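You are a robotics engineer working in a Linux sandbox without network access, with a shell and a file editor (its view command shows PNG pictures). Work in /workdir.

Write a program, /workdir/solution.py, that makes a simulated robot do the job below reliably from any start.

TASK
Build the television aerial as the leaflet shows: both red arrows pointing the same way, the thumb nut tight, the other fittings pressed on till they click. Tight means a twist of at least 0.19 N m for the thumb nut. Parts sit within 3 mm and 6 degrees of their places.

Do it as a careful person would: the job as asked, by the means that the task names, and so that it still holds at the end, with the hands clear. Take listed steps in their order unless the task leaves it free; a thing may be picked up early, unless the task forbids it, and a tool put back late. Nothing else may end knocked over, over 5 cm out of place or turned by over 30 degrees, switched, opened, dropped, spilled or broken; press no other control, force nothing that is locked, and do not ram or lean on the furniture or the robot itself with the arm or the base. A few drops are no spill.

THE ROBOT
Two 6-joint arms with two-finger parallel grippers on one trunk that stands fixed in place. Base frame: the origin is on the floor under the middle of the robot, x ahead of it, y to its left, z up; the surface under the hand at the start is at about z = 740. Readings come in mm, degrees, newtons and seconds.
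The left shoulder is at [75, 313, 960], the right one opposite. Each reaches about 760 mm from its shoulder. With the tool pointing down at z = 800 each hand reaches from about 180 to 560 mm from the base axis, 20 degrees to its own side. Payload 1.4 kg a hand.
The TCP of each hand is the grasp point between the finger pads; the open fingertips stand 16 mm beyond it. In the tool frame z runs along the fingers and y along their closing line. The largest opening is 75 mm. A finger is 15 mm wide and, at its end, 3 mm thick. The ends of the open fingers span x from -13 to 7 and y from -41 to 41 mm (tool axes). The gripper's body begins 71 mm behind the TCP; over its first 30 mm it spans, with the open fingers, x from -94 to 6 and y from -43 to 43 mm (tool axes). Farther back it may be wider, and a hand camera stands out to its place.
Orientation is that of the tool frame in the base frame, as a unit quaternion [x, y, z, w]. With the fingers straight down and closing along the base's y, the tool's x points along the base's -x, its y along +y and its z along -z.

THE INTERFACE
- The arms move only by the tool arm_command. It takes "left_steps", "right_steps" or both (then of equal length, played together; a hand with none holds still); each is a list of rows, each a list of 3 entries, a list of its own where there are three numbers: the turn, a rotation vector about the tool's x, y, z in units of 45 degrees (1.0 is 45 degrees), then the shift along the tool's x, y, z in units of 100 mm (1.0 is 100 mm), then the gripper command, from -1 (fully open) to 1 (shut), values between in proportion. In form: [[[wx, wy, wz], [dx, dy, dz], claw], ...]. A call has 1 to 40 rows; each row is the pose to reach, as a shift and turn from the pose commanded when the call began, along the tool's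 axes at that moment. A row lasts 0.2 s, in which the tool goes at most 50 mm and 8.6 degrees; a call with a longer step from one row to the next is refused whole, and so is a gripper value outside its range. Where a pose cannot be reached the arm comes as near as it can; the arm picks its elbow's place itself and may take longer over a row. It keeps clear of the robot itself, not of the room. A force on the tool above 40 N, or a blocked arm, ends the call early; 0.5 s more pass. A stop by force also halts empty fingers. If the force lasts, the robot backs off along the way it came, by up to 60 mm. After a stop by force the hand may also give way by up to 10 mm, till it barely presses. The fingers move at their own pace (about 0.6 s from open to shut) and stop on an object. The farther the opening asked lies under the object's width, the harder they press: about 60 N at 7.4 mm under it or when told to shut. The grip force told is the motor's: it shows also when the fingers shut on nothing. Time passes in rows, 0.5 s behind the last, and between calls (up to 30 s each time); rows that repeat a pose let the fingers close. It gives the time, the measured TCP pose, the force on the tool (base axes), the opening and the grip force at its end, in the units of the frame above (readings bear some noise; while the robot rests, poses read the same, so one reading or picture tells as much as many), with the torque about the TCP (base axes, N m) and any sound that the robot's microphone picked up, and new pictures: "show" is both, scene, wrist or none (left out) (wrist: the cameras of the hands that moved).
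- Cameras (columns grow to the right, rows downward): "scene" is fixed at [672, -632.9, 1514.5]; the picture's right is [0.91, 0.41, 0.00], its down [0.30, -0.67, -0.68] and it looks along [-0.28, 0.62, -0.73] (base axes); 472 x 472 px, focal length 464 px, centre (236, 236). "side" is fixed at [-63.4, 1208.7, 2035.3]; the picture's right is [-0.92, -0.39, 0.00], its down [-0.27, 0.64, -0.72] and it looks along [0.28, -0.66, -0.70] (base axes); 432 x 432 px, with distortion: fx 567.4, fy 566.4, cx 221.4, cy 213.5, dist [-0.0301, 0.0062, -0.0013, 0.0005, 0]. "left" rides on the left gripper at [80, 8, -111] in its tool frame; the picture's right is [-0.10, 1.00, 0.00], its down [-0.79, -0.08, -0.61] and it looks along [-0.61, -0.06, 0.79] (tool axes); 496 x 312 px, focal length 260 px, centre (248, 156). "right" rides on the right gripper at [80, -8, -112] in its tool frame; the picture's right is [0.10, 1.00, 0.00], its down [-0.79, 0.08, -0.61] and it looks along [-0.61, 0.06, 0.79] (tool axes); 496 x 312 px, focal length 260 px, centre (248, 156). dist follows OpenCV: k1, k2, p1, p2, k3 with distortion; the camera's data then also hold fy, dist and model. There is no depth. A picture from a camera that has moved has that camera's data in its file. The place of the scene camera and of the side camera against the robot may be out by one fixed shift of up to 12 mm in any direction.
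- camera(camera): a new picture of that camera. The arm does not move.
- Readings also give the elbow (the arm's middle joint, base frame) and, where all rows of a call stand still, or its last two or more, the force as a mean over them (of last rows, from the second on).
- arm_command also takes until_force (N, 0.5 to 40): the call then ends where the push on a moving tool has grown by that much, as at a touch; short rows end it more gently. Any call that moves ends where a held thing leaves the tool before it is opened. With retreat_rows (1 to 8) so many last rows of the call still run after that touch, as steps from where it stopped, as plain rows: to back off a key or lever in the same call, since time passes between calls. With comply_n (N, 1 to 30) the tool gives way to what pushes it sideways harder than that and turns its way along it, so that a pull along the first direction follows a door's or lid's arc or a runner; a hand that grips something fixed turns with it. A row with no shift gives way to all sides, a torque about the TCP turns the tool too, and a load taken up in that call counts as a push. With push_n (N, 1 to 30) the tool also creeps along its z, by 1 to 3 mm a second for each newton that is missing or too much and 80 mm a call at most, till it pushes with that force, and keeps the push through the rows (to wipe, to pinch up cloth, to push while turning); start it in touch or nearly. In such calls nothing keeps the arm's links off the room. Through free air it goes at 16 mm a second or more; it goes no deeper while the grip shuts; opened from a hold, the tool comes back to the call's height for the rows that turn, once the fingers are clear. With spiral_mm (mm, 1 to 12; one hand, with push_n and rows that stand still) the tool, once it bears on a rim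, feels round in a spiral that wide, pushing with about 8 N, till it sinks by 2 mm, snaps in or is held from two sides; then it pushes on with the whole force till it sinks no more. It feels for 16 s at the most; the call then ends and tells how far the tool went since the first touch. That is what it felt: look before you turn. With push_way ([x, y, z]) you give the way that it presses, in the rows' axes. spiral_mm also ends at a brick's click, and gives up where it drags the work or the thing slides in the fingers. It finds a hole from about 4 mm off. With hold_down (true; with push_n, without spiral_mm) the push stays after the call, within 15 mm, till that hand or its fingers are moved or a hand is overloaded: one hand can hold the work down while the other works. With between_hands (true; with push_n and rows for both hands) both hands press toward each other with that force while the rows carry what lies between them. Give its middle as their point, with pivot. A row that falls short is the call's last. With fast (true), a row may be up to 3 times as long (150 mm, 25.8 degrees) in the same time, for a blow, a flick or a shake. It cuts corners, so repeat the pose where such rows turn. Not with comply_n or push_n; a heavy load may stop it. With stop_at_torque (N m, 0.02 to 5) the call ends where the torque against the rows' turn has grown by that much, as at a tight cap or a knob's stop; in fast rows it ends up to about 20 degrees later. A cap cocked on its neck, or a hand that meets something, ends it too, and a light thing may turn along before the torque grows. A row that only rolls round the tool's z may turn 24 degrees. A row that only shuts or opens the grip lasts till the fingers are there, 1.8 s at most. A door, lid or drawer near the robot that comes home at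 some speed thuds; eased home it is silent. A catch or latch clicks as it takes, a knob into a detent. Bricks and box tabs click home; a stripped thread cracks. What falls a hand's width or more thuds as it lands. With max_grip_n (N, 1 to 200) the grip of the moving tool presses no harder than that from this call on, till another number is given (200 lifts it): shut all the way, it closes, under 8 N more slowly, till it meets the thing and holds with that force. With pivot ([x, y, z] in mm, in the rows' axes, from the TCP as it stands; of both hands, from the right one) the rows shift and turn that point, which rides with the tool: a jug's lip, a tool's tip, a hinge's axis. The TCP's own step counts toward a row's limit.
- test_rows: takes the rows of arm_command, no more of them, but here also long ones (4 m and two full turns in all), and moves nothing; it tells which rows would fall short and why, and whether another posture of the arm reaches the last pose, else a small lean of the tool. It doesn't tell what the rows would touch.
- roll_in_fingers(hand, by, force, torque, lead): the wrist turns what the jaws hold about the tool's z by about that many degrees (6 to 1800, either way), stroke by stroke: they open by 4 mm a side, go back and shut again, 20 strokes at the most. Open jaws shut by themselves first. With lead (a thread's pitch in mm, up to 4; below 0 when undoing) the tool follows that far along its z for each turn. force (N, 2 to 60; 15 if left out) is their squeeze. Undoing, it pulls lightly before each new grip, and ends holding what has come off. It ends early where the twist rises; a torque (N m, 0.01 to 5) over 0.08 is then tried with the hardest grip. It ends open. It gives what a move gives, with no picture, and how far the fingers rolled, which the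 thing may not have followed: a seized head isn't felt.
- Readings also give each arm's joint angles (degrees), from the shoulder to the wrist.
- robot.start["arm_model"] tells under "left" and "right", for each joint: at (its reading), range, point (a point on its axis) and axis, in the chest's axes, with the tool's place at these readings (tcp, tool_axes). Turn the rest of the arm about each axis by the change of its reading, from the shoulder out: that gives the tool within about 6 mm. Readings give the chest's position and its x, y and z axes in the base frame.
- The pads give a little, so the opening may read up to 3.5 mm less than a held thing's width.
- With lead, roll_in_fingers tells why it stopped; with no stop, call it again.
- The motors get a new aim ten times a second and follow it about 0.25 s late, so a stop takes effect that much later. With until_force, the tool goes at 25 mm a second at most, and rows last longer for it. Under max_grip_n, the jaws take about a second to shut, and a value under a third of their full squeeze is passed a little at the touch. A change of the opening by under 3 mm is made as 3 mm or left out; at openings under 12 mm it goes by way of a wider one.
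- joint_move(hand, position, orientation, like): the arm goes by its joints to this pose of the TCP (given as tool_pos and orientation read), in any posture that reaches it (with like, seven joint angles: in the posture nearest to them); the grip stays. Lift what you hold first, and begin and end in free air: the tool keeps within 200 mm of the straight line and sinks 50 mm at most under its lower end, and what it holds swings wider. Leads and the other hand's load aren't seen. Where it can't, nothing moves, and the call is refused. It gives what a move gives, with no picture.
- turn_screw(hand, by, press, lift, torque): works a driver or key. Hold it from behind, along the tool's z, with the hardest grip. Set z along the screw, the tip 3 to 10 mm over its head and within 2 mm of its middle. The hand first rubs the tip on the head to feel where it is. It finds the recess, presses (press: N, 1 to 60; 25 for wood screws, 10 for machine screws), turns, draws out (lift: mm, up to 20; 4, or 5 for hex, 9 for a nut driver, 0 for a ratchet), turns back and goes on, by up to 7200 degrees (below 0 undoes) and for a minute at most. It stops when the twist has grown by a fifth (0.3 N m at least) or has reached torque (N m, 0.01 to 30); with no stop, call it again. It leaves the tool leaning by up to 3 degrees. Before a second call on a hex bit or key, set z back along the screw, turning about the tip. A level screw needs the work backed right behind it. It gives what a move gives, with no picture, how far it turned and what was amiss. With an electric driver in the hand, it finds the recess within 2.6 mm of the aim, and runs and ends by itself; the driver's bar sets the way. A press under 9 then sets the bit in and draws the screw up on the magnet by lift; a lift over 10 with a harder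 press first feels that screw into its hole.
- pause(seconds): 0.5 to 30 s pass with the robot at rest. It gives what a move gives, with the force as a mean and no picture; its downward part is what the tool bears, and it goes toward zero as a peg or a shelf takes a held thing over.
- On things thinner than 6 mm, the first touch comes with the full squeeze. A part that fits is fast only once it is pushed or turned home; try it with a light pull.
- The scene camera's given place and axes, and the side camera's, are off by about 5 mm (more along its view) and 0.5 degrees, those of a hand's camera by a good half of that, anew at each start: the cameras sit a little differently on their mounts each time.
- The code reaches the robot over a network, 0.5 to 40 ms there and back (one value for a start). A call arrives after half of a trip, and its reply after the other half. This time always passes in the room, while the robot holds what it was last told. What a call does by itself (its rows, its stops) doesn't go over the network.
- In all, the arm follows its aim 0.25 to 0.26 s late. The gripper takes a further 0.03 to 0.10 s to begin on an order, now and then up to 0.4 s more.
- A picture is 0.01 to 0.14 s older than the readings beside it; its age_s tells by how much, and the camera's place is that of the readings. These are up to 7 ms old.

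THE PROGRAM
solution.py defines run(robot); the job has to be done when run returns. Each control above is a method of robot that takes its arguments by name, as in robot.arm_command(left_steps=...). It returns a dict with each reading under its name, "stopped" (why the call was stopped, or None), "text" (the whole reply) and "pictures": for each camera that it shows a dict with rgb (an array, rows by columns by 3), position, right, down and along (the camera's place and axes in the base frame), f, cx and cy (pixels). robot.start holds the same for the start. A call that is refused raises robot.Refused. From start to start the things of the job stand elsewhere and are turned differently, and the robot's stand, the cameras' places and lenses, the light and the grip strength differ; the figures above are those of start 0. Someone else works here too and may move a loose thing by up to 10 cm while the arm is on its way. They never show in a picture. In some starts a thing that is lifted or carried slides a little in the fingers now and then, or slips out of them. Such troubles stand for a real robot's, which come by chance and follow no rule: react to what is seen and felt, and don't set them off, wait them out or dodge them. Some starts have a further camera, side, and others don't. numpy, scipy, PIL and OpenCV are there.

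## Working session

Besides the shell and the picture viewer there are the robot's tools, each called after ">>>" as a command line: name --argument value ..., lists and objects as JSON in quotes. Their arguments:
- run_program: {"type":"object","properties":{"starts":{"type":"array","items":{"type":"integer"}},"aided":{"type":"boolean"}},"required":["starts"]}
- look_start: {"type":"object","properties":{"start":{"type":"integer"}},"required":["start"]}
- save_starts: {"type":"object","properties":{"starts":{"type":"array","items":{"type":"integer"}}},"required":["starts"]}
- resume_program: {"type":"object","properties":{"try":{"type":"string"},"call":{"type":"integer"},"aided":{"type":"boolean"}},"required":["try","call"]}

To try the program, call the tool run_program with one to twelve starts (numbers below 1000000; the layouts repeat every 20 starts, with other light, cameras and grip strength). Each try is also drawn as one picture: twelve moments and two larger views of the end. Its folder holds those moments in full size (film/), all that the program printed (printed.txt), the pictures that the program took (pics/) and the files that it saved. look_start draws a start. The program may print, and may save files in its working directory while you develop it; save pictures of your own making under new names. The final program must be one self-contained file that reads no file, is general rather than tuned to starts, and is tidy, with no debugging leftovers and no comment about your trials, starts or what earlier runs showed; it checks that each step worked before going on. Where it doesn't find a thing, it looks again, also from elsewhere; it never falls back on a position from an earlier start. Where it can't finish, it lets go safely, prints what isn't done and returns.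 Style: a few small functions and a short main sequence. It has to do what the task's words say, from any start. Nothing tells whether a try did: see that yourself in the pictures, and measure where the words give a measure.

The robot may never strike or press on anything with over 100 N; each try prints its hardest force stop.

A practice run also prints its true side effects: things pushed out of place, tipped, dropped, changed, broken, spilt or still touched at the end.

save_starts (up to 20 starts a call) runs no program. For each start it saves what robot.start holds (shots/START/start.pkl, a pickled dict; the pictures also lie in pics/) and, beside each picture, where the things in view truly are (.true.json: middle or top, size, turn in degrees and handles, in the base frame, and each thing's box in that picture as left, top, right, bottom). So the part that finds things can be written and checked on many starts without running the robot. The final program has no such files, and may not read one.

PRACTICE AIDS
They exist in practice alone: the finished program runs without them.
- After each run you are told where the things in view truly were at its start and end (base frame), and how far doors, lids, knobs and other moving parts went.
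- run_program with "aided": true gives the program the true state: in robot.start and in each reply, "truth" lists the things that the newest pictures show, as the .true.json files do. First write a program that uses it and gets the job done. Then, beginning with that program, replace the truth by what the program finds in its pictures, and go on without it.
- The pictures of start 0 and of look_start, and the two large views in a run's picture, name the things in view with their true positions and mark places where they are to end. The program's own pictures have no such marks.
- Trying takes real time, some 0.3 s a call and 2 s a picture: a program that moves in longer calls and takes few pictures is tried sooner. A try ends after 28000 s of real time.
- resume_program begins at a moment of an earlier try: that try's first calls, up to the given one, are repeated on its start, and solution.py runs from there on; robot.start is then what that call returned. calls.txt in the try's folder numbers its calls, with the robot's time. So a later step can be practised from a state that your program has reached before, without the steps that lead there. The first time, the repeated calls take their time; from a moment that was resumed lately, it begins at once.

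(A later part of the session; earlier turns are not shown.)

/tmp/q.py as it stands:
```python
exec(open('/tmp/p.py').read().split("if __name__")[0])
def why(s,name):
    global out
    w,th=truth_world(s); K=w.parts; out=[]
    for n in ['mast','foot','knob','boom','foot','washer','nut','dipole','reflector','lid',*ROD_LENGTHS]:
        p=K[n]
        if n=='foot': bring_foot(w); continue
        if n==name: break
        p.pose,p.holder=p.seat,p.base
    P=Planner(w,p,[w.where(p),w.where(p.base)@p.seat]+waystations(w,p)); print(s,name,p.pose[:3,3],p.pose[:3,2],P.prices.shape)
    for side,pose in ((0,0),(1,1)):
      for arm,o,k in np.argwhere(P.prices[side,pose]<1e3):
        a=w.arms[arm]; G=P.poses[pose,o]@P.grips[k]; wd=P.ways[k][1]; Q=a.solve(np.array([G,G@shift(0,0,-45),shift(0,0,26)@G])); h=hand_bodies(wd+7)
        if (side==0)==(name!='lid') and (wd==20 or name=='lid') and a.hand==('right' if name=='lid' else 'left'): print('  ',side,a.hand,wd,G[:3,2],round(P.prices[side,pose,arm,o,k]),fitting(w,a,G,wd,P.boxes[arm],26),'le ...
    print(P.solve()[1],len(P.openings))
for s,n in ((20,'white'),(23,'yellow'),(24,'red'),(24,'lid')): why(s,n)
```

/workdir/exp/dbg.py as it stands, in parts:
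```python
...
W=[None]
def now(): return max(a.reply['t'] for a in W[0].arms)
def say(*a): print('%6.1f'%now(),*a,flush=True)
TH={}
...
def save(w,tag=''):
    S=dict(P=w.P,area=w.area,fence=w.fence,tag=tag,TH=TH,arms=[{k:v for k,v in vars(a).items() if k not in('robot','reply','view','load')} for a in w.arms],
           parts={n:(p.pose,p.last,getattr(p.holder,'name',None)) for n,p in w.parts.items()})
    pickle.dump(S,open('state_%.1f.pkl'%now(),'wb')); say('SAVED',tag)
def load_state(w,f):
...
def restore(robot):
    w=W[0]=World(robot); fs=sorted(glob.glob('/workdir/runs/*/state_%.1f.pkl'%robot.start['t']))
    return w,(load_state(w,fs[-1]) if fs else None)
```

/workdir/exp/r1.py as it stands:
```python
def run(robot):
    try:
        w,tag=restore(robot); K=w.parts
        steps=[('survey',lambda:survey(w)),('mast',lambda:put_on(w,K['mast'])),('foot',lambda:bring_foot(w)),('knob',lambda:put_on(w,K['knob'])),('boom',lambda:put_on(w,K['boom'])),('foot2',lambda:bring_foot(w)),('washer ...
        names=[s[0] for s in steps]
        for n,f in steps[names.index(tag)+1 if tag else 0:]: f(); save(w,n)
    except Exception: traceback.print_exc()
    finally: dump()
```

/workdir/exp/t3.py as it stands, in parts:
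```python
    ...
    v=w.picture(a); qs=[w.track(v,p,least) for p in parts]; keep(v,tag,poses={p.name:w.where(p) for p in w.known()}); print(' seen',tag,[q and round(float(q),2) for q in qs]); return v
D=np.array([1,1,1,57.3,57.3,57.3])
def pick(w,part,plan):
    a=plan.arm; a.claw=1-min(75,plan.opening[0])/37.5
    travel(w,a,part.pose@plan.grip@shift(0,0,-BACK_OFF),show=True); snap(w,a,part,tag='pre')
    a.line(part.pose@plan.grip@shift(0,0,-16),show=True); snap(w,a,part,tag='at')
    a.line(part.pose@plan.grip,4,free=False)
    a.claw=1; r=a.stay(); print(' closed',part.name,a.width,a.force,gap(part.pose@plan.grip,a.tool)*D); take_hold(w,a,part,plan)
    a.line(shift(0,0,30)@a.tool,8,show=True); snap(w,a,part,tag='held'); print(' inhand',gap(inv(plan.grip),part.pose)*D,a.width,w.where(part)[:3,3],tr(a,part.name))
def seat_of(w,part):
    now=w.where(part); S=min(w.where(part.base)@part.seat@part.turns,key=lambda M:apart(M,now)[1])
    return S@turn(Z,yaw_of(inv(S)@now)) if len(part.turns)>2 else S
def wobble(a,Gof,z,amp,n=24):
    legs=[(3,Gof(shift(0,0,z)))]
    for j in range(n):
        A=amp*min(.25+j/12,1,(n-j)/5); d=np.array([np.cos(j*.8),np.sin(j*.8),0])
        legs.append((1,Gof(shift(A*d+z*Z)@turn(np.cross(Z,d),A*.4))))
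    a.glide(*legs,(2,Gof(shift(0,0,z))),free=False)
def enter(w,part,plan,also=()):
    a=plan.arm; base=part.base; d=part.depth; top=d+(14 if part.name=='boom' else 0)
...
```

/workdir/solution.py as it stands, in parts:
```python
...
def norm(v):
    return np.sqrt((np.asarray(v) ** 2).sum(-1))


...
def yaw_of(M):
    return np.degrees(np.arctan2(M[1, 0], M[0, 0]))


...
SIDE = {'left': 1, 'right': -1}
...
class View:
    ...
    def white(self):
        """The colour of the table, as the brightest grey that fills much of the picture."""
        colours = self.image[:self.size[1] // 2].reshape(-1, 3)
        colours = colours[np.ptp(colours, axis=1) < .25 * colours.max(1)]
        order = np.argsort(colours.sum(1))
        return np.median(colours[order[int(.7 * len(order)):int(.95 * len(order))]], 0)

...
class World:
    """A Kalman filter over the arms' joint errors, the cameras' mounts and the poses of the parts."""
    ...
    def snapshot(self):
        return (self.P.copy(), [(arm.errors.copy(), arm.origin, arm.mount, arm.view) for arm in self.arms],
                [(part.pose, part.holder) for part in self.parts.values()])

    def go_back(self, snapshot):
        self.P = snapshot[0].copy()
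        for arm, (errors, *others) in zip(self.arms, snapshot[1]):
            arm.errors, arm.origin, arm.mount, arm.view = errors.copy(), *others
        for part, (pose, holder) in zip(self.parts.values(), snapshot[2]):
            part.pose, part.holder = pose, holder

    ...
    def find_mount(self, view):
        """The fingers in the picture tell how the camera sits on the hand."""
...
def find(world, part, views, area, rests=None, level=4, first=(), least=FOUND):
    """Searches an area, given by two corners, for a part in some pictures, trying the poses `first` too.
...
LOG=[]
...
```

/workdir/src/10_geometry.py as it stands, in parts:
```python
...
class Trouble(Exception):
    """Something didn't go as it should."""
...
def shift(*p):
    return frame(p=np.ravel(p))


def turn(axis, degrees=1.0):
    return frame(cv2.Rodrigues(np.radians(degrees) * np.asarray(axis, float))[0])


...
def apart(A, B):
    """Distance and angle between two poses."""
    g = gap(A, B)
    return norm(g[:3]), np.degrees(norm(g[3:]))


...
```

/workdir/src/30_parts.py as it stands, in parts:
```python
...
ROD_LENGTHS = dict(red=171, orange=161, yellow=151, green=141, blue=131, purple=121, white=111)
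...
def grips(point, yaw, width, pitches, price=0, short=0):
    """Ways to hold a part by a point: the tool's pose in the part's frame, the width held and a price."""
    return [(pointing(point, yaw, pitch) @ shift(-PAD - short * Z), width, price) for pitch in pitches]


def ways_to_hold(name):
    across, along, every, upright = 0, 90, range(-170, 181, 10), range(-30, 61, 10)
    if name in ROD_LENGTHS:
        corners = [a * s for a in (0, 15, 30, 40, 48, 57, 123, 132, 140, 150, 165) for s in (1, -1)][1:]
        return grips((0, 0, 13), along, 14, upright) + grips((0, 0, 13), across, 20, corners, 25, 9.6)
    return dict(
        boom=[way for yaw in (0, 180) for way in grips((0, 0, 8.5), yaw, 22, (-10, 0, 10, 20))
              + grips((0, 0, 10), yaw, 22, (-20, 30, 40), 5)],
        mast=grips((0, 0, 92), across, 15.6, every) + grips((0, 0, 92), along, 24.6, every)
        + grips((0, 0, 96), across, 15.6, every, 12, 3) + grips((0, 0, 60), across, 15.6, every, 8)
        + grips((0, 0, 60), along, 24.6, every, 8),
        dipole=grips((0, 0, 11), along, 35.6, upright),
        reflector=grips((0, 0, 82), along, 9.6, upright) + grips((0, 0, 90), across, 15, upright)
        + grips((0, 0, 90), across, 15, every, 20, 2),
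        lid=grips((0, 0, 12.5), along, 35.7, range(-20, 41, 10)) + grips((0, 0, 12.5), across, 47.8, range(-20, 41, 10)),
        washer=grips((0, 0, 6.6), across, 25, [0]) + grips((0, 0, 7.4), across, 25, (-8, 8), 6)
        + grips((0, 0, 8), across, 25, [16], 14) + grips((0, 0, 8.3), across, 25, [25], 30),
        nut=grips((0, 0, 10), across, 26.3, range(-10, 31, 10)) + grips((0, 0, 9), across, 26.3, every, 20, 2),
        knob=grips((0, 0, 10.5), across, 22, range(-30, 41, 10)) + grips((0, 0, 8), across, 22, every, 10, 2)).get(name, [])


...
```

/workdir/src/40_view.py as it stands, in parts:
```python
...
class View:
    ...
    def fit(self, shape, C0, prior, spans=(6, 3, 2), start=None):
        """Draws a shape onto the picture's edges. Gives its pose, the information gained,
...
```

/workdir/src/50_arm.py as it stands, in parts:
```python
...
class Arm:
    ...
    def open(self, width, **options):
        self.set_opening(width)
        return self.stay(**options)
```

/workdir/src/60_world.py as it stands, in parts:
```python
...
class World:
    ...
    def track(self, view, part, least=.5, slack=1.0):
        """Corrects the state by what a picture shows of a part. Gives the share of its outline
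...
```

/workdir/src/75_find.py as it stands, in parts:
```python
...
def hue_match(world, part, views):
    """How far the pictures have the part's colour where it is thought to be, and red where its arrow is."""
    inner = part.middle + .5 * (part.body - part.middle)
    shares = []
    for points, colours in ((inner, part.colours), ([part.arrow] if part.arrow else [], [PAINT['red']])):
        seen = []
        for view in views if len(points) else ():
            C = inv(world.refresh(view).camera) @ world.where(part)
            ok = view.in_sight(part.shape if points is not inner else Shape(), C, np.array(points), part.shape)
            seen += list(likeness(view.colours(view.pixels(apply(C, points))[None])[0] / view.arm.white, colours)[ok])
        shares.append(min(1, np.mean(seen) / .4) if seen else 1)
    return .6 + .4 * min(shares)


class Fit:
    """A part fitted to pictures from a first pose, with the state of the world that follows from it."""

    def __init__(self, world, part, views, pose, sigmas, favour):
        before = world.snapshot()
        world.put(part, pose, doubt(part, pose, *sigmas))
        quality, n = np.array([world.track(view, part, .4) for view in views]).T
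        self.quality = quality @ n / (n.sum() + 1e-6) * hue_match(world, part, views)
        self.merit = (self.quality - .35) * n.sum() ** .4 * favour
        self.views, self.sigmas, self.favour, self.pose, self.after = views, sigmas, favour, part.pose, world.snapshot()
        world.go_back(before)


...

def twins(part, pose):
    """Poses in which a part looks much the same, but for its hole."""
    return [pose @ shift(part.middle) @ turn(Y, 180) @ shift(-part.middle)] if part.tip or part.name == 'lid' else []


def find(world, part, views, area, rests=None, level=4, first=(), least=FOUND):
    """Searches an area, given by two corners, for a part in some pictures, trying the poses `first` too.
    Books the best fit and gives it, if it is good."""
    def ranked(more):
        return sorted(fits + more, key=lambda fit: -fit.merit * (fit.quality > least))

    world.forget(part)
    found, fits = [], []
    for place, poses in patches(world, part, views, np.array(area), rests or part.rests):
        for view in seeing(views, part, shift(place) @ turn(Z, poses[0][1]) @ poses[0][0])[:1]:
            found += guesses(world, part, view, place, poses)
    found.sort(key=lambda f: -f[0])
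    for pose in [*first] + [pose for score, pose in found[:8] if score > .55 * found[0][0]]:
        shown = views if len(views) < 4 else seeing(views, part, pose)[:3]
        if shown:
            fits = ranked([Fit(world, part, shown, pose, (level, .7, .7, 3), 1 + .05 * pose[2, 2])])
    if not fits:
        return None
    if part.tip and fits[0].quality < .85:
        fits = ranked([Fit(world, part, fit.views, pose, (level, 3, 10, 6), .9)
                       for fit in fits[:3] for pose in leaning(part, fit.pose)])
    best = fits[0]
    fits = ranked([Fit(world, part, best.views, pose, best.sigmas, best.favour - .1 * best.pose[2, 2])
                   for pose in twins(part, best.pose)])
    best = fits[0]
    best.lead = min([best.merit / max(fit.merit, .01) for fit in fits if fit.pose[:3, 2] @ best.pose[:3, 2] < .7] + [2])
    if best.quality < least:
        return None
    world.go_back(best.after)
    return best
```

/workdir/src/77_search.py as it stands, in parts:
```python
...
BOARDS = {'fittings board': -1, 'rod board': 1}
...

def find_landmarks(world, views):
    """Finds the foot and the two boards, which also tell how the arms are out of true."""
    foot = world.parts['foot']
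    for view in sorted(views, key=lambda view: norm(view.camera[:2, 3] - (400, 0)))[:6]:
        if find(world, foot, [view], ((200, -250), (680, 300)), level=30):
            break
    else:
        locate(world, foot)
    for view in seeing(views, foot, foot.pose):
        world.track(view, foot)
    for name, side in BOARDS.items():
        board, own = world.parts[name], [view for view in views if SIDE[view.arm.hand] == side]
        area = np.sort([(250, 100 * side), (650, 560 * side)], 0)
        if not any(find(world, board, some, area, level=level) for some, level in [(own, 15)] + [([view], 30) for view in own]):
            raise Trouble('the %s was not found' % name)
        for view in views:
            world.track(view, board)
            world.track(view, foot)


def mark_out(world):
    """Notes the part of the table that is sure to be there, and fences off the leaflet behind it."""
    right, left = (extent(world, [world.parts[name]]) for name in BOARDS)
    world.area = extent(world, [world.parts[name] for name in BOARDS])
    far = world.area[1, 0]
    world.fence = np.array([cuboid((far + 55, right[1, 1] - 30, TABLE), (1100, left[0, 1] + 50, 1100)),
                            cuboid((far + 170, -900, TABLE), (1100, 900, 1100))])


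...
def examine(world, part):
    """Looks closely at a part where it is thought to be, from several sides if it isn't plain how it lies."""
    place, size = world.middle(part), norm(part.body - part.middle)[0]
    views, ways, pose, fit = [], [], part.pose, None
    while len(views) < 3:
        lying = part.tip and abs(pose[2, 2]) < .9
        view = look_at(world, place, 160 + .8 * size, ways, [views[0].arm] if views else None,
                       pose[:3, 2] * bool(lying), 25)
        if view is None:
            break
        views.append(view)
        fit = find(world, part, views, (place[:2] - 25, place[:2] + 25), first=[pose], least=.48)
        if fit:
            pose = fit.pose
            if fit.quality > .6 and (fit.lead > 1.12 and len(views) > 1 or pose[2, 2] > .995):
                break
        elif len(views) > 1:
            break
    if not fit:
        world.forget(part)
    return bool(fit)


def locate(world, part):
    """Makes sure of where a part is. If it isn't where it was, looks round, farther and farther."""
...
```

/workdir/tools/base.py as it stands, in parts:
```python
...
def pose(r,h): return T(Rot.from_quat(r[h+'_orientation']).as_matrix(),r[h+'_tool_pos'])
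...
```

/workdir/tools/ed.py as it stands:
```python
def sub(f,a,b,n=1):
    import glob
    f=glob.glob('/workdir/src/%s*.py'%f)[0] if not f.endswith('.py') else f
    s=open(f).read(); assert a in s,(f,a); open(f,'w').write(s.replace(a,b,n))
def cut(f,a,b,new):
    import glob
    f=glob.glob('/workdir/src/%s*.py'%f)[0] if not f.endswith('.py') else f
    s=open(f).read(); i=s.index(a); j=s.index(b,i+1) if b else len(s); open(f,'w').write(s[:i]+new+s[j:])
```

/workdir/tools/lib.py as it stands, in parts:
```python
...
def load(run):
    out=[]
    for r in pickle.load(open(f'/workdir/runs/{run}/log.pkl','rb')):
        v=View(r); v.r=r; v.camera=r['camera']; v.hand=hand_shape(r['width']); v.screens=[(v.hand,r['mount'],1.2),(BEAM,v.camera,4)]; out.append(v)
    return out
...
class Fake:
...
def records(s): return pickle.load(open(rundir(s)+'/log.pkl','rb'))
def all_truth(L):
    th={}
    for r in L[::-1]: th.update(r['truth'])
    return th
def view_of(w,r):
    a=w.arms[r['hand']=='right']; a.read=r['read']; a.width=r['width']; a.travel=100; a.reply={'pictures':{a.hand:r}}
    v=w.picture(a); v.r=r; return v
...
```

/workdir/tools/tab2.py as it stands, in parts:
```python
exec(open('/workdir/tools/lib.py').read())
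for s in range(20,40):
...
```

```bash
cd /workdir && python - <<'E'
exec(open('/workdir/tools/ed.py').read())
cut('30',"def ways_to_hold","    return dict(\n",'''def by_the_ends(z, width, pitches):
    """Ways to hold a part that lies on its side by its top and its bottom."""
    return [(shift(0, 0, z) @ turn(X, side) @ grip, *rest)
            for side in (90, -90) for grip, *rest in grips((0, 0, 0), 0, width, pitches, 5, 2)]


def ways_to_hold(name):
    across, along, every, upright = 0, 90, range(-170, 181, 10), range(-30, 61, 10)
    if name in ROD_LENGTHS:
        corners = [a * s for a in (0, 15, 30, 39, 48, 57, 66, 114, 123, 132, 141, 150, 165) for s in (1, -1)][1:]
        return (grips((0, 0, 13), along, 14, upright) + grips((0, 0, 13), across, 20, corners, 25, 9.6)
                + by_the_ends(12, 24, range(45, 136, 15)))
''')
sub('30',"+ grips((0, 0, 9), across, 26.3, every, 20, 2),","+ grips((0, 0, 9), across, 26.3, every, 20, 2)\n        + by_the_ends(7, 14, [0]),")
sub('30',"+ grips((0, 0, 8), across, 22, every, 10, 2)).get(name, [])","+ grips((0, 0, 8), across, 22, every, 10, 2)\n        + by_the_ends(8, 16, [0])).get(name, [])")
E
sed -i "s/if (side==0)==(name!='lid') and (wd==20 or name=='lid')/if side==0/; s/^for s,n in .*/for s,n in ((24,'lid'),): why(s,n)/" /tmp/q.py; python /tmp/q.py; ./par /tmp/p.py $(seq 20 39)
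```

```text
24 lid [ 322. -190.  748.] [0. 0. 1.] (2, 98, 2, 2, 14)
   0 right 35.7 [ 0.02  0.34 -0.94] 3 (inf, None) lee23 [ 6. 22. 40.  6. 22. 34. 31. 40.  1. -8.]
   0 right 35.7 [ 0.01  0.17 -0.98] 8 (inf, None) lee17 [  6.  28.  40.   6.  22.  32.  15.  39.  -8. -11.]
   0 right 35.7 [-0. -0. -1.] 17 (inf, None) lee11 [  7.  33.  40.   7.  19.  29.  -2.  21.  -3. -17.]
   0 right 35.7 [-0.02 -0.34 -0.94] 3 (inf, None) lee35 [ -2.   8.  15.   6.  22.  23.  -1. -26.  -8.  29.]
   0 right 35.7 [-0.01 -0.17 -0.98] 1 (inf, None) lee43 [  1.  14.  29.   6.  28.  33.  -5. -35.  -1.  40.]
   0 right 35.7 [ 0.  0. -1.] 0 (inf, None) lee49 [  3.  19.  29.   7.  33.  40.  -5. -26.   4.  40.]
   0 right 35.7 [ 0.01  0.17 -0.98] 1 (inf, None) lee44 [  5.  22.  14.   6.  32.  36. -20. -39.  23.  40.]
   0 right 35.7 [ 0.02  0.34 -0.94] 3 (inf, None) lee40 [  6.  25.   1.   6.  30.  26. -30. -28.  38.  40.]
   0 right 35.7 [ 0.03  0.5  -0.87] 6 (inf, None) lee37 [  5.  22.  -9.   5.  28.  18. -25. -12.  40.  40.]
   0 right 35.7 [ 0.03  0.64 -0.77] 11 (inf, None) lee33 [  5.  19. -13.   5.  25.   6. -16.   8.  40.  29.]
   0 right 47.8 [-0.34  0.02 -0.94] 3 (inf, None) lee23 [ 6. 22. 40.  6. 22. 40. 21. -7.  4. -6.]
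   0 right 47.8 [-0.17  0.01 -0.98] 1 (inf, None) lee36 [ 6. 23. 33.  6. 28. 40. 15. -8.  4. -6.]
   0 right 47.8 [ 0. -0. -1.] 0 (inf, None) lee48 [ 7. 19. 31.  7. 33. 40.  6. -9.  4. -7.]
   0 right 47.8 [ 0.17 -0.01 -0.98] 1 (inf, None) lee44 [  6.  18.  31.   6.  32.  40.  -3. -11.   3.  -9.]
   0 right 47.8 [ 0.34 -0.02 -0.94] 3 (inf, None) lee34 [  6.  16.  23.   6.  30.  40.  -9. -14.   3.  -1.]
   0 right 47.8 [ 0.5  -0.03 -0.87] 6 (inf, None) lee24 [  5.  14.  13.   5.  28.  40. -17. -17.   4.  -1.]
   0 right 47.8 [ 0.64 -0.03 -0.77] 19 (inf, None) lee14 [  5.  12.   7.   5.  25.  40. -20. -17.   4. -12.]
inf 22
0 2s mas:R10>10 R20(430,20,72) kno:R13>19 boo:L10>10 L10(374,10,90) was:R8>8 nut:R10>10 dip:R0>0 ref:R20>20 lid:R0>0 red:L20>20 ora:L10>10 yel:L10>10 gre:L0>0(505,247)L24>65y blu:L0>0 pur:L0>0 whi:L41>24y(537,327)L32>57y
2 2s mas:L30>29 L29(470,50,56) L10(430,50,72) kno:R0>0 boo:L10>10 L0(374,20,90) was:R0>0 nut:R10>10 dip:R0>0 ref:R20>20 lid:R0>0 red:L20>20 ora:L10>10 yel:L10>10 gre:L14>14(483,314)L33>57y blu:L0>0 pur:L0>0 whi:L42>48y
4 4s mas:R10>10 L0(346,20,-294) kno:R10>10 boo:L10>10 L0(297,10,90) was:R0>0 nut:R0>0 dip:R0>0 ref:R10>10 lid:FAIL red:L24>50y(310,481)L10>10 ora:L10>10 yel:L32>42y(386,257)L10>10 gre:L24>24y(390,309)L33>57y blu:L0>0 pur:L0>0 whi:L24>24y(316,439)L23>66y
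6 6s mas:L20>20 L10(388,40,72) kno:R40>29(330,-284)R0>0 boo:L10>10 L0(311,20,90) was:L8>8 nut:R0>0 dip:R0>0 ref:R10>10 lid:R20>19(382,-236)R0>0 red:L10>10 ora:L10>10 yel:L0>0 gre:L0>0 blu:L0>0 pur:L0>0 whi:L45>24y(438,275)L23>66y
8 2s mas:R20>20 L0(318,10,90) kno:R21>30 boo:R0>0 was:R0>0 nut:R0>0 dip:R0>0 ref:R10>10 lid:R10>10(390,-308)R0>0 red:L10>10 ora:L10>10 yel:L0>0 gre:L0>0 blu:L30>30y pur:L0>0 whi:L2>50y(430,403)L0>0
10 4s mas:R0>0 R0(346,0,120) kno:R10>10 boo:L10>10(220,100)R10>10 L0(297,10,89) was:R0>0 nut:R0>0 dip:R0>0 ref:R10>10 lid:R0>0 red:L10>10 ora:L10>10 yel:L0>0 gre:L0>0 blu:L14>14y pur:L0>0 whi:L21>24y(386,345)L42>48y
12 3s mas:R20>20 L20(381,30,66) kno:R0>0 boo:L10>10 L0(297,10,90) was:R0>0 nut:R0>0 dip:R0>0 ref:R10>10 lid:R0>0 red:L10>10 ora:L10>10 yel:L0>0 gre:L0>0 blu:L0>0 pur:L0>0 whi:L14>14(375,422)L41>48y
14 2s mas:R40>40 L10(451,50,72) kno:R14>20 boo:L10>10 L10(367,10,90) was:R0>0 nut:R10>10 dip:R0>0 ref:R20>20 lid:R0>0 red:L20>20 ora:L10>10 yel:L10>10 gre:L0>0 blu:L0>0 pur:L0>0 whi:L30>30(388,376)L41>48y
16 3s mas:L40>40 L20(430,50,72) kno:R0>0 boo:L10>10 L0(367,10,90) was:R8>7 nut:R0>0 dip:R0>0 ref:R20>20 lid:R0>0 red:L20>20 ora:L10>10 yel:L10>10 gre:L0>0 blu:L0>0 pur:L0>0 whi:L24>24y(491,261)L32>57y
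18 3s mas:R0>0 L10(339,0,60) kno:R29>29 boo:L10>10 was:R0>0 nut:R0>0 dip:R0>0 ref:R10>10 lid:R0>0 red:L10>10 ora:L10>10 yel:L10>10 gre:L10>10 blu:L14>14y pur:L10>10 whi:L20>20
1 2s mas:L40>40 kno:L20>20 boo:L10>10 L20(430,10,90) was:R8>8 nut:R20>20 dip:R10>10 ref:R29>29 lid:R10>10 red:L41>33y(519,306)L29>29 ora:L29>29y yel:L10>10 gre:L10>10 blu:L10>10 pur:L10>10 whi:FAIL
3 6s mas:R0>0 kno:R10>10 boo:R0>0 R0(297,10,90) was:R0>0 nut:R0>0 dip:R0>0 ref:R10>10 lid:R0>0 red:L10>10 ora:L10>10 yel:L0>0(428,277)L41>33y(280,385)L0>0 gre:L0>0 blu:L0>0 pur:L0>0 whi:L0>0
5 3s mas:R10>10 R10(388,50,120) kno:R14>20 boo:R10>10 L0(325,10,89) was:R0>0 nut:R0>0 dip:R10>10 ref:R10>10 lid:R0>0 red:L10>10 ora:L10>10 yel:L0>0 gre:L0>0 blu:L24>65y pur:L0>0 whi:L0>0(452,353)L41>48y
7 4s mas:R29>29 L20(430,10,108) kno:R14>0(431,-308)R40>50 boo:R10>10 L10(360,10,90) was:R0>0 nut:R10>10 dip:R0>0 ref:R20>20 lid:R0>0 red:L15>15y ora:L10>10 yel:L33>42y(371,335)L0>0 gre:L0>0 blu:L2>32y(515,323)L24>65y pur:L0>0 whi:L32>57y
9 7s mas:R20>20 L0(339,10,66) kno:R10>10 boo:L0>0 was:R0>0 nut:R0>0 dip:R0>0 ref:R10>10 lid:R0>0 red:L10>10 ora:L48>14y(329,201)R39>35y(425,-378)R32>42y(385,-358)R0>0 yel:L0>0y gre:L0>0 blu:L33>42y(337,305)L0>0 pur:L41>33y(385,305)L10>10 whi:L10>10
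11 2s mas:L40>40 L10(458,40,72) kno:R0>0 boo:L10>10 L10(360,10,90) was:R8>8 nut:R10>10 dip:R0>0 ref:R20>20 lid:R0>0 red:L20>20 ora:L10>10 yel:L0>0 gre:L0>0 blu:L0>0 pur:L0>0 whi:FAIL
13 2s mas:R30>29 L29(423,0,114) kno:R10>10 boo:R10>10 L10(374,10,90) was:R0>0 nut:R10>10 dip:R10>10 ref:R20>20 lid:R0>0 red:L40>40 ora:L10>10 yel:L40>40 gre:L0>0 blu:L0>0 pur:L0>0 whi:L30>36y(493,291)L23>66y
15 12s mas:R50>50 L29(472,10,78) kno:R0>0 boo:L10>10 R20(423,10,90) was:R0>0 nut:R20>20 dip:R10>10 ref:R29>29 lid:R10>10 red:L29>29y ora:L37>45y(541,264)L0>0(565,264)L41>33y(545,148)L29>29y yel:L10>10 gre:L0>0(415,367)L24>65y blu:L24>65y pur:L10>10 whi:L24>24y(473,340)L33>57y
17 6s mas:R10>10 R10(430,-20,-252) kno:R0>0 boo:R10>10 R10(374,10,90) was:R0>0 nut:R10>10 dip:R0>0 ref:R20>20 lid:R0>0 red:L29>29 ora:L0>0(422,347)L32>42y(330,343)L10>10 yel:L24>50y(374,315)L10>10 gre:L0>0 blu:L19>0(368,305)L33>57y pur:L0>0 whi:L15>15y
19 5s mas:R10>10 L0(318,10,120) kno:R27>40 boo:FAIL was:R0>0 nut:R0>0 dip:R0>0 ref:R10>10 lid:R0>0 red:L10>10 ora:L0>0 yel:L10>10 gre:L0>0 blu:L23>23y(407,311)L42>48y pur:L0>0(395,235)L32>42y(387,307)L0>0 whi:L0>0
```

```bash
cd /workdir && ./mk dbg r1 && sed -i "s/^for s,n in .*/for s,n in ((21,'white'),(31,'white')): why(s,n)/" /tmp/q.py; python /tmp/q.py
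```

```text
21 white [645.29 464.19 743.  ] [ 0.64 -0.77  0.  ] (2, 386, 2, 6, 49)
   0 left 24 [ 0.54  0.45 -0.71] 14 (inf, None) lee34 [-4.  6. 26. -4. 15. 16. 11. 27. 34. -0.]
inf 1
31 white [642.51 445.49 747.  ] [ 0.71 -0.71  0.  ] (2, 386, 2, 6, 49)
   0 left 24 [ 0.5   0.5  -0.71] 14 (inf, None) lee33 [ 0. 19. 40.  0. 19. 38. 20. 36. 38.  4.]
inf 1
```

>>> run_program --starts '[20,21,23]' --aided true

```text
start 20: the program ran to its end; ended at 65 s after 21 calls; force stops 0; side effects: ae mast is still touched; picture: runs/028_start20/film.png
truly, at the start (base frame, mm): aerial foot middle [468.0, -45.0, 759.0], turned -29.0 degrees; aerial boom middle [320.0, 57.0, 749.0], turned -90.0 degrees; thick washer middle [374.0, -211.0, 750.0], turned -1.0 degrees; aerial mast middle [418.0, -199.0, 815.0], turned -92.0 degrees; gain knob middle [351.0, -394.0, 753.0], turned -172.0 degrees; thumb nut middle [415.0, -264.0, 755.0], turned -33.0 degrees; reflector grid middle [589.0, -286.0, 797.0], turned -2.0 degrees; loop dipole middle [509.0, -283.0, 760.0], turned -2.0 degrees; dipole lid middle [389.0, -318.0, 754.0], turned 106.0 degrees; director rod middle [396.0, 374.0, 760.0], turned 2.0 degrees; director rod middle [522.0, 379.0, 760.0], turned 2.0 degrees; director rod middle [354.0, 372.0, 760.0], turned 2.0 degrees; director rod middle [477.0, 336.0, 755.0], turned 4.0 degrees; director rod middle [312.0, 370.0, 760.0], turned 2.0 degrees; director rod middle [438.0, 376.0, 760.0], turned 2.0 degrees; director rod middle [595.0, 420.0, 751.0], turned 4.0 degrees
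truly, at the end (base frame, mm): aerial foot middle [468.0, -45.0, 759.0], turned -29.0 degrees; aerial boom middle [320.0, 57.0, 749.0], turned -90.0 degrees; thick washer middle [374.0, -211.0, 750.0], turned -1.0 degrees; aerial mast middle [418.0, -199.0, 815.0], turned -92.0 degrees; gain knob middle [351.0, -394.0, 753.0], turned -172.0 degrees; thumb nut middle [415.0, -264.0, 755.0], turned -33.0 degrees; reflector grid middle [589.0, -286.0, 797.0], turned -2.0 degrees; loop dipole middle [509.0, -283.0, 760.0], turned -2.0 degrees; dipole lid middle [389.0, -318.0, 754.0], turned 106.0 degrees; director rod middle [396.0, 374.0, 760.0], turned 2.0 degrees; director rod middle [522.0, 379.0, 760.0], turned 2.0 degrees; director rod middle [354.0, 372.0, 760.0], turned 2.0 degrees; director rod middle [477.0, 336.0, 755.0], turned 4.0 degrees; director rod middle [312.0, 370.0, 760.0], turned 2.0 degrees; director rod middle [438.0, 376.0, 760.0], turned 2.0 degrees; director rod middle [595.0, 420.0, 751.0], turned 4.0 degrees
  31.4 survey foot(468 -42 758 y-29 t1) fittings board(469 -279 750 y-2 t1) rod board(438 380 746 y2 t1) boom(319 60 751 y-90 t1) dipole(510 -281 758 y-3 t0) mast(418 -197 816 y88 t1) reflector(591 -285 793 y-2 t0) knob(351 -391 754 y0 t32) lid(389 -316 754 y104 t1) nut(414 -262 755 y0 t0) washer(374 -208 750 y0 t0) red(397 378 759 y1 t0) orange(523 384 759 y1 t0) yellow(355 377 760 y2 t0) green(478 341 754 y37 t90) blue(313 375 761 y-178 t0) purple(439 380 759 y3 t0) white(682 359 757 y174 t170)
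  31.4 SAVED survey
  55.9 examine True mast(419 -197 817 y88 t1) T(418 -199 815 y-92 t0 z748) #14
  55.9 plan mast right final 24.6 [40.6, 40.6] [ 15.  26. 103.  43.   3.  17.] [ 33.  50.  63.  59.  -5. -28.] cpu0.2
  60.1   see #15 foot0.79 fitt0.87 mast0.76
  61.5   see #16 foot0.77 fitt0.86 mast0.81
Traceback (most recent call last):
  File "solution.py", line 2038, in run
    for n,f in steps[names.index(tag)+1 if tag else 0:]: f(); save(w,n)
                                                         ~^^
  File "solution.py", line 2036, in <lambda>
    steps=[('survey',lambda:survey(w)),('mast',lambda:put_on(w,K['mast'])),('foot',lambda:bring_foot(w)),('knob',lambda:put_on(w,K['knob'])),('boom',lambda:put_on(w,K['boom'])),('foot2',lambda:bring_foot(w)),('washer',lambda:put_on(w,K['washer']))]
                                                      ~~~~~~^^^^^^^^^^^^^
  File "solution.py", line 1904, in put_on
    pick_up(world, part, leg)
    ~~~~~~~^^^^^^^^^^^^^^^^^^
  File "solution.py", line 1644, in pick_up
    take_hold(world, arm, part, leg.grip)
    ~~~~~~~~~^^^^^^^^^^^^^^^^^^^^^^^^^^^^
  File "solution.py", line 1995, in g
    if after: after(r,*a,**k)
              ~~~~~^^^^^^^^^^
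  File "solution.py", line 2014, in <lambda>
    wrap('take_hold',lambda r,w,a,p,g:(setattr(a,'grip0',p.pose),say('  hold',a.width,a.force,gap(inv(g),p.pose)*D)))
                                                                                                                 ^
NameError: name 'D' is not defined

start 21: the program ran to its end; ended at 67 s after 21 calls; force stops 0; side effects: ae mast is still touched; picture: runs/028_start21/film.png
truly, at the start (base frame, mm): aerial foot middle [505.0, 102.0, 759.0], turned 85.0 degrees; aerial boom middle [358.0, 111.0, 749.0], turned -83.0 degrees; thick washer middle [379.0, -173.0, 750.0], turned 90.0 degrees; aerial mast middle [439.0, -143.0, 815.0], turned -90.0 degrees; gain knob middle [369.0, -130.0, 756.0], turned -44.0 degrees; thumb nut middle [379.0, -233.0, 755.0], turned 90.0 degrees; reflector grid middle [614.0, -224.0, 797.0], turned 0.0 degrees; loop dipole middle [534.0, -224.0, 760.0], turned 0.0 degrees; dipole lid middle [449.0, -263.0, 754.0], turned 0.0 degrees; director rod middle [449.0, 437.0, 755.0], turned 180.0 degrees; director rod middle [573.0, 455.0, 760.0], turned 0.0 degrees; director rod middle [405.0, 456.0, 760.0], turned 0.0 degrees; director rod middle [531.0, 455.0, 760.0], turned 0.0 degrees; director rod middle [363.0, 456.0, 760.0], turned 0.0 degrees; director rod middle [489.0, 456.0, 760.0], turned 0.0 degrees; director rod middle [653.0, 455.0, 748.0], turned -50.0 degrees
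truly, at the end (base frame, mm): aerial foot middle [505.0, 102.0, 759.0], turned 85.0 degrees; aerial boom middle [358.0, 111.0, 749.0], turned -83.0 degrees; thick washer middle [379.0, -173.0, 750.0], turned 90.0 degrees; aerial mast middle [439.0, -144.0, 815.0], turned -90.0 degrees; gain knob middle [369.0, -130.0, 756.0], turned -44.0 degrees; thumb nut middle [379.0, -233.0, 755.0], turned 90.0 degrees; reflector grid middle [614.0, -224.0, 797.0], turned 0.0 degrees; loop dipole middle [534.0, -224.0, 760.0], turned 0.0 degrees; dipole lid middle [449.0, -263.0, 754.0], turned 0.0 degrees; director rod middle [449.0, 437.0, 755.0], turned 180.0 degrees; director rod middle [573.0, 455.0, 760.0], turned 0.0 degrees; director rod middle [405.0, 456.0, 760.0], turned 0.0 degrees; director rod middle [531.0, 455.0, 760.0], turned 0.0 degrees; director rod middle [363.0, 456.0, 760.0], turned 0.0 degrees; director rod middle [489.0, 456.0, 760.0], turned 0.0 degrees; director rod middle [653.0, 455.0, 748.0], turned -50.0 degrees
  28.6 survey foot(499 99 759 y84 t1) fittings board(481 -227 751 y-1 t1) rod board(490 455 746 y179 t1) boom(350 111 752 y-84 t1) dipole(523 -228 759 y-1 t0) mast(428 -145 816 y88 t1) reflector(603 -230 796 y179 t0) knob(358 -130 756 y0 t1) lid(436 -266 754 y178 t1) nut(364 -235 761 y-7 t3) washer(367 -174 750 y0 t0) red(450 437 753 y-141 t88) orange(574 453 759 y-1 t0) yellow(406 457 759 y177 t0) green(532 454 759 y-1 t0) blue(365 457 759 y176 t0) purple(490 455 759 y178 t0) white(653 450 747 y121 t90)
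  28.6 SAVED survey
  53.4 examine True mast(429 -145 817 y89 t1) T(439 -143 815 y-90 t0 z748) #14
  53.4 plan mast right final 24.6 [40.6, 40.6] [ 29.  12. 135. -12.  23.  21.] [50. 57. 59. 32. 39. 44.] cpu0.1
  61.4   see #15 foot0.77 fitt0.77 mast0.84
  63.0   see #16 foot0.71 fitt0.80 mast0.89
Traceback (most recent call last):
  File "solution.py", line 2038, in run
    for n,f in steps[names.index(tag)+1 if tag else 0:]: f(); save(w,n)
                                                         ~^^
  File "solution.py", line 2036, in <lambda>
    steps=[('survey',lambda:survey(w)),('mast',lambda:put_on(w,K['mast'])),('foot',lambda:bring_foot(w)),('knob',lambda:put_on(w,K['knob'])),('boom',lambda:put_on(w,K['boom'])),('foot2',lambda:bring_foot(w)),('washer',lambda:put_on(w,K['washer']))]
                                                      ~~~~~~^^^^^^^^^^^^^
  File "solution.py", line 1904, in put_on
    pick_up(world, part, leg)
    ~~~~~~~^^^^^^^^^^^^^^^^^^
  File "solution.py", line 1644, in pick_up
    take_hold(world, arm, part, leg.grip)
    ~~~~~~~~~^^^^^^^^^^^^^^^^^^^^^^^^^^^^
  File "solution.py", line 1995, in g
    if after: after(r,*a,**k)
              ~~~~~^^^^^^^^^^
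  File "solution.py", line 2014, in <lambda>
    wrap('take_hold',lambda r,w,a,p,g:(setattr(a,'grip0',p.pose),say('  hold',a.width,a.force,gap(inv(g),p.pose)*D)))
                                                                                                                 ^
NameError: name 'D' is not defined

start 23: the program ran to its end; ended at 32 s after 15 calls; force stops 0; side effects: none; picture: runs/028_start23/film.png
truly, at the start (base frame, mm): aerial foot middle [379.0, -1.0, 759.0], turned 125.0 degrees; aerial boom middle [214.0, -3.0, 749.0], turned -93.0 degrees; thick washer middle [220.0, -278.0, 750.0], turned 90.0 degrees; aerial mast middle [280.0, -248.0, 815.0], turned -90.0 degrees; gain knob middle [324.0, -226.0, 756.0], turned 103.0 degrees; thumb nut middle [220.0, -338.0, 755.0], turned 90.0 degrees; reflector grid middle [455.0, -328.0, 797.0], turned 0.0 degrees; loop dipole middle [375.0, -328.0, 760.0], turned 0.0 degrees; dipole lid middle [314.0, -319.0, 754.0], turned 106.0 degrees; director rod middle [297.0, 343.0, 760.0], turned -6.0 degrees; director rod middle [422.0, 330.0, 760.0], turned -6.0 degrees; director rod middle [257.0, 300.0, 755.0], turned 170.0 degrees; director rod middle [380.0, 334.0, 760.0], turned -6.0 degrees; director rod middle [213.0, 352.0, 760.0], turned -6.0 degrees; director rod middle [338.0, 338.0, 760.0], turned -6.0 degrees; director rod middle [464.0, 325.0, 760.0], turned -6.0 degrees
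truly, at the end (base frame, mm): aerial foot middle [379.0, -1.0, 759.0], turned 125.0 degrees; aerial boom middle [214.0, -3.0, 749.0], turned -93.0 degrees; thick washer middle [220.0, -278.0, 750.0], turned 90.0 degrees; aerial mast middle [280.0, -248.0, 815.0], turned -90.0 degrees; gain knob middle [324.0, -226.0, 756.0], turned 103.0 degrees; thumb nut middle [220.0, -338.0, 755.0], turned 90.0 degrees; reflector grid middle [455.0, -328.0, 797.0], turned 0.0 degrees; loop dipole middle [375.0, -328.0, 760.0], turned 0.0 degrees; dipole lid middle [314.0, -319.0, 754.0], turned 106.0 degrees; director rod middle [297.0, 343.0, 760.0], turned -6.0 degrees; director rod middle [422.0, 330.0, 760.0], turned -6.0 degrees; director rod middle [257.0, 300.0, 755.0], turned 170.0 degrees; director rod middle [380.0, 334.0, 760.0], turned -6.0 degrees; director rod middle [213.0, 352.0, 760.0], turned -6.0 degrees; director rod middle [338.0, 338.0, 760.0], turned -6.0 degrees; director rod middle [464.0, 325.0, 760.0], turned -6.0 degrees
Traceback (most recent call last):
  File "solution.py", line 2038, in run
    for n,f in steps[names.index(tag)+1 if tag else 0:]: f(); save(w,n)
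                                                         ~^^
  File "solution.py", line 2036, in <lambda>
    steps=[('survey',lambda:survey(w)),('mast',lambda:put_on(w,K['mast'])),('foot',lambda:bring_foot(w)),('knob',lambda:put_on(w,K['knob'])),('boom',lambda:put_on(w,K['boom'])),('foot2',lambda:bring_foot(w)),('washer',lambda:put_on(w,K['washer']))]
                            ~~~~~~^^^
  File "solution.py", line 1994, in g
    t=time.process_time(); r=f(*a,**k); g.cpu=time.process_time()-t
                             ~^^^^^^^^
  File "solution.py", line 1354, in survey
    find_landmarks(world, views)
    ~~~~~~~~~~~~~~^^^^^^^^^^^^^^
  File "solution.py", line 1329, in find_landmarks
    locate(world, foot)
    ~~~~~~^^^^^^^^^^^^^
  File "solution.py", line 1404, in locate
    raise Trouble('the %s was not found' % part.name)
<run_path>.Trouble: the foot was not found
```

```bash
cd /workdir && df -h . | tail -1 && du -sh runs && python - <<'E'
exec(open('/workdir/tools/ed.py').read())
sub('77','room=45','room=38')
f='/workdir/exp/dbg.py'
sub(f,"def say(*a): print('%6.1f'%now(),*a,flush=True)","""D=np.array([1,1,1,57.3,57.3,57.3])
OUT=[]
def say(*a):
    OUT.append(' '.join(map(str,('%6.1f'%now(),*a))))
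    if globals().get('LOUD'): print(OUT[-1],flush=True)
TAPE=[]
class Recorder:
    def __init__(s,robot): s.robot=robot; s.start=robot.start; s.Refused=robot.Refused; s.note('start',{},robot.start)
    def note(s,name,k,r):
        c=dict(r); c['pictures']={n:{**p,'rgb':cv2.imencode('.png',p['rgb'])[1]} for n,p in (r.get('pictures') or {}).items() if n in SIDE}
        TAPE.append((name,k,c)); return r
    def __getattr__(s,name): return lambda **k:s.note(name,k,getattr(s.robot,name)(**k))
def dump():
    if globals().get('LOUD'): return
    pickle.dump(TAPE,open('tape.pkl','wb')); open('log.txt','w').write('\\n'.join(OUT)+'\\n')
    pickle.dump([{**r,'rgb':cv2.imencode('.png',r['rgb'])[1]} for r in LOG],open('log.pkl','wb'))""")
sub(f,"w=W[0]=World(robot); fs=sorted(glob.glob('/workdir/runs/*/state_%.1f.pkl'%robot.start['t']))","""w=W[0]=World(robot if globals().get('LOUD') else Recorder(robot)); fs=sorted(glob.glob('/workdir/runs/*/state_%.1f.pkl'%robot.start['t']))
    fs=[f for f in fs if pickle.load(open(f,'rb')).get('key')==robot.start['left_tool_pos']+robot.start['right_tool_pos'] or abs(np.subtract(pickle.load(open(f,'rb'))['arms'][1]['read'],w.arms[1].read)).max()<.3]""")
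sub(f,"pickle.dump(S,open('state_%.1f.pkl'%now(),'wb')); say('SAVED',tag)","say('SAVED',tag,'call',len(TAPE)-1)\n    if not globals().get('LOUD'): pickle.dump(S,open('state_%.1f.pkl'%now(),'wb'))")
sub('/workdir/exp/r1.py',"except Exception: traceback.print_exc()","except Exception as e: say(''.join(l for l in traceback.format_exc().splitlines(True) if '^^' not in l)); print(repr(e))")
E
cat > tools/replay.py <<'E'
"""replay.py RUNDIR [time-of-state] : runs solution.py against the recorded replies"""
import sys,pickle,cv2,glob,numpy as np
def rdir(r): return sorted(glob.glob('/workdir/runs/*_start%s'%r if '_' not in r else '/workdir/runs/'+r))[-1]
class End(BaseException): pass
class Replay:
    class Refused(Exception): pass
    def __init__(s,run,t=None):
        s.tape=pickle.load(open(rdir(run)+'/tape.pkl','rb')); s.k=0
        if t: s.k=[k for k,e in enumerate(s.tape) if abs(e[2].get('t',-1)-t)<.051][-1]
        s.start=s.get()
    def get(s):
        r=dict(s.tape[s.k][2]); s.k+=1; r['pictures']={n:{**p,'rgb':cv2.imdecode(p['rgb'],1)} for n,p in r['pictures'].items()}; return r
    def __getattr__(s,name):
        def f(**k):
            if s.k>=len(s.tape) or s.tape[s.k][0]!=name or {x for x in k if 'steps' in x}!={x for x in s.tape[s.k][1] if 'steps' in x}: raise End(name)
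            return s.get()
        return f
if __name__=='__main__':
    G={'LOUD':True}; exec(compile(open('/workdir/solution.py').read(),'/workdir/solution.py','exec'),G)
    try: G['run'](Replay(sys.argv[1],float(sys.argv[2]) if sys.argv[2:] else None))
    except End as e: print('END of tape',e)
E
cat > /tmp/c.py <<'E'
exec(open('/workdir/tools/lib.py').read())
L=pickle.load(open('/workdir/runs/028_start23/log.pkl','rb')); w=World(Fake(0,23)); V=[]
for r in L:
    v=view_of(w,r); w.find_mount(v); V.append(v)
V=V[2:]
for a in w.arms: a.white=np.median([v.white() for v in V if v.arm is a],0)
foot=w.parts['foot']
for v in sorted(V, key=lambda view: norm(view.camera[:2, 3] - (400, 0)))[:6]:
    b=w.snapshot(); f=find(w,foot,[v],((200,-250),(680,300)),level=30,least=.1); print(V.index(v),v.camera[:3,3],f and (f.quality,f.pose[:3,3],yaw_of(f.pose))); w.go_back(b)
E
python /tmp/c.py
```

```text
/dev/vda        252G  2.4G   79G   3% /
907M	runs
9 [ 306.56 -103.59 1064.14] (np.float64(0.23374641454366246), array([387.44, -16.82, 740.  ]), np.float64(107.36162442195504))
3 [ 309.36  113.32 1066.35] (np.float64(0.4883843151674), array([379.18,  -2.11, 739.97]), np.float64(125.93935958717213))
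8 [ 210.74 -104.78 1085.11] None
2 [ 212.53  108.92 1081.98] (np.float64(0.39642222962679907), array([384.64,  46.39, 740.  ]), np.float64(23.623126360569174))
10 [ 328.93 -285.6  1063.03] (np.float64(0.504660672497828), array([383.86, -53.99, 739.96]), np.float64(-147.73157064109523))
4 [ 324.23  293.13 1057.16] (np.float64(0.4899797014871585), array([629.17,  -7.94, 740.02]), np.float64(93.2860968847988))
```

```bash
cd /workdir && cat > /tmp/c.py <<'E'
exec(open('/workdir/tools/lib.py').read())
import sys
for s in sys.argv[1:]:
    L=pickle.load(open('/workdir/runs/028_start23/log.pkl','rb')) if s=='0' else records(int(s))[:14]; s=int(s) or 23; w=World(Fake(0,s)); V=[]; th=all_truth(L)
    for r in L:
        v=view_of(w,r); w.find_mount(v); V.append(v)
    V=V[2:]; out=[]
    for a in w.arms: a.white=np.median([v.white() for v in V if v.arm is a],0)
    foot=w.parts['foot']
    for name, side in BOARDS.items():
        board, own = w.parts[name], [view for view in V if SIDE[view.arm.hand] == side]
        area = np.sort([(250, 100 * side), (650, 560 * side)], 0)
        f=find(w,board,own,area,level=15,least=.1); out.append('%.2f'%f.quality)
        for v in own: w.track(v,board)
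    for VV in [[v] for v in (V[3],V[9],V[2],V[8])]+[V]:
        b=w.snapshot(); f=find(w,foot,VV,((200,-250),(680,300)),level=20,least=.1); out.append(f and '%.2f%s'%(f.quality,'' if norm(f.pose[:2,3]-th['foot']['centre'][:2])<25 and abs((yaw_of(f.pose)-th['foot']['yaw']+180)%360-180)<8 else 'X')); w.go_back(b)
    print(s,*out,flush=True)
E
./par /tmp/c.py 0 $(seq 20 39)
```

```text
23 0.84 0.87 0.49 0.18X 0.88 None 0.83
21 0.85 0.93 0.81 0.80 0.23X None 0.81
23 0.84 0.90 0.48 0.30X 0.81X 0.11X 0.82
25 0.82 0.77 0.67 0.78 None 0.77 0.75
27 0.79 0.80 0.71 0.64 0.34X 0.24X 0.73
29 0.83 0.87 0.87 0.84 0.82 0.49X 0.84
31 0.55 0.93 0.81 0.69X None 0.23X 0.78
33 0.79 0.79 0.76 0.81 0.15X None 0.78
35 0.73 0.86 0.79 0.72 None None 0.75
37 0.68 0.75 0.70X 0.77 0.19X 0.21X 0.72
39 0.80 0.80 0.73 0.55 0.74 None 0.77
20 0.76 0.95 0.80 0.86 None 0.38X 0.82
22 0.71 0.87 0.73 0.71 0.24X 0.24X 0.73
24 0.65 0.88 0.80 0.89 0.44X 0.24X 0.79
26 0.80 0.87 0.78 0.76 0.20X 0.37X 0.72
28 0.81 0.89 0.80 0.87 0.80 0.76 0.81
30 0.81 0.84 0.85 None 0.75 0.79 0.76
32 0.80 0.94 0.80 0.82 None None 0.80
34 0.79 0.92 0.80 0.83 0.28X 0.26X 0.82
36 0.61 0.90 0.81 0.67 0.18X 0.25X 0.77
38 0.85 0.88 0.89 0.31X 0.24X 0.75X 0.83
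```

```bash
cd /workdir && python - <<'E'
exec(open('/workdir/tools/ed.py').read())
cut('77',"def find_landmarks","def mark_out",'''def find_boards(world, views):
    """Finds the two boards, which also tell how the arms are out of true."""
    for name, side in BOARDS.items():
        board, own = world.parts[name], [view for view in views if SIDE[view.arm.hand] == side]
        area = np.sort([(250, 100 * side), (650, 560 * side)], 0)
        if not any(find(world, board, some, area, level=15) for some in [own] + [[view] for view in own]):
            raise Trouble('the %s was not found' % name)
        for view in own:
            world.track(view, board)


''')
sub('77',"""    find_landmarks(world, views)
    mark_out(world)
    fittings, rods = (world.parts[name] for name in BOARDS)
""","""    find_boards(world, views)
    mark_out(world)
    fittings, rods, foot = (world.parts[name] for name in (*BOARDS, 'foot'))
    if not find(world, foot, views, ((200, -250), (700, 300)), level=20):
        locate(world, foot)
    for view in views:
        for part in (fittings, rods, foot):
            world.track(view, part)
""")
cut('75',"def twins","def find(",'''def twins(part, pose):
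    """Poses in which a part looks much the same, but for its arrow or its hole."""
    axes = [Z] if part.arrow else [Y] if part.tip or part.name == 'lid' else []
    return [pose @ shift(part.middle) @ turn(axis, 180) @ shift(-part.middle) for axis in axes]


''')
sub('75',"""    fits = ranked([Fit(world, part, best.views, pose, best.sigmas, best.favour - .1 * best.pose[2, 2])
                   for pose in twins(part, best.pose)])
    best = fits[0]
    best.lead = min([best.merit / max(fit.merit, .01) for fit in fits if fit.pose[:3, 2] @ best.pose[:3, 2] < .7] + [2])
""","""    fits = ranked([Fit(world, part, best.views, pose, best.sigmas) for pose in twins(part, best.pose)])
    best = fits[0]
    rivals = [fit.merit for fit in fits if min(apart(best.pose @ M, fit.pose)[1] for M in part.turns) > 45]
    best.lead = best.merit / max(rivals + [.01])
""")
sub('75',"(level, .7, .7, 3), 1 + .05 * pose[2, 2])","(level, .7, .7, 3))")
sub('75',"(level, 3, 10, 6), .9)\n                       for","(level, 3, 10, 6)) for")
sub('75',"pose, sigmas, favour):","pose, sigmas):")
sub('75',"n.sum() ** .4 * favour","n.sum() ** .4 * (1 + .05 * pose[2, 2] - .01 * sigmas[2])")
sub('75',"self.views, self.sigmas, self.favour, self.pose, self.after = views, sigmas, favour, part.pose","self.views, self.sigmas, self.pose, self.after = views, sigmas, part.pose")
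sub('75',"if seen else 1)","if seen else .7 if len(points) else 1)")
sub('77',"if fit.quality > .6 and (fit.lead > 1.12 and len(views) > 1 or pose[2, 2] > .995):","if fit.quality > .6 and fit.lead > 1.1 and (len(views) > 1 or pose[2, 2] > .995):")
E
./mk dbg r1
```

```text
(no output)
```

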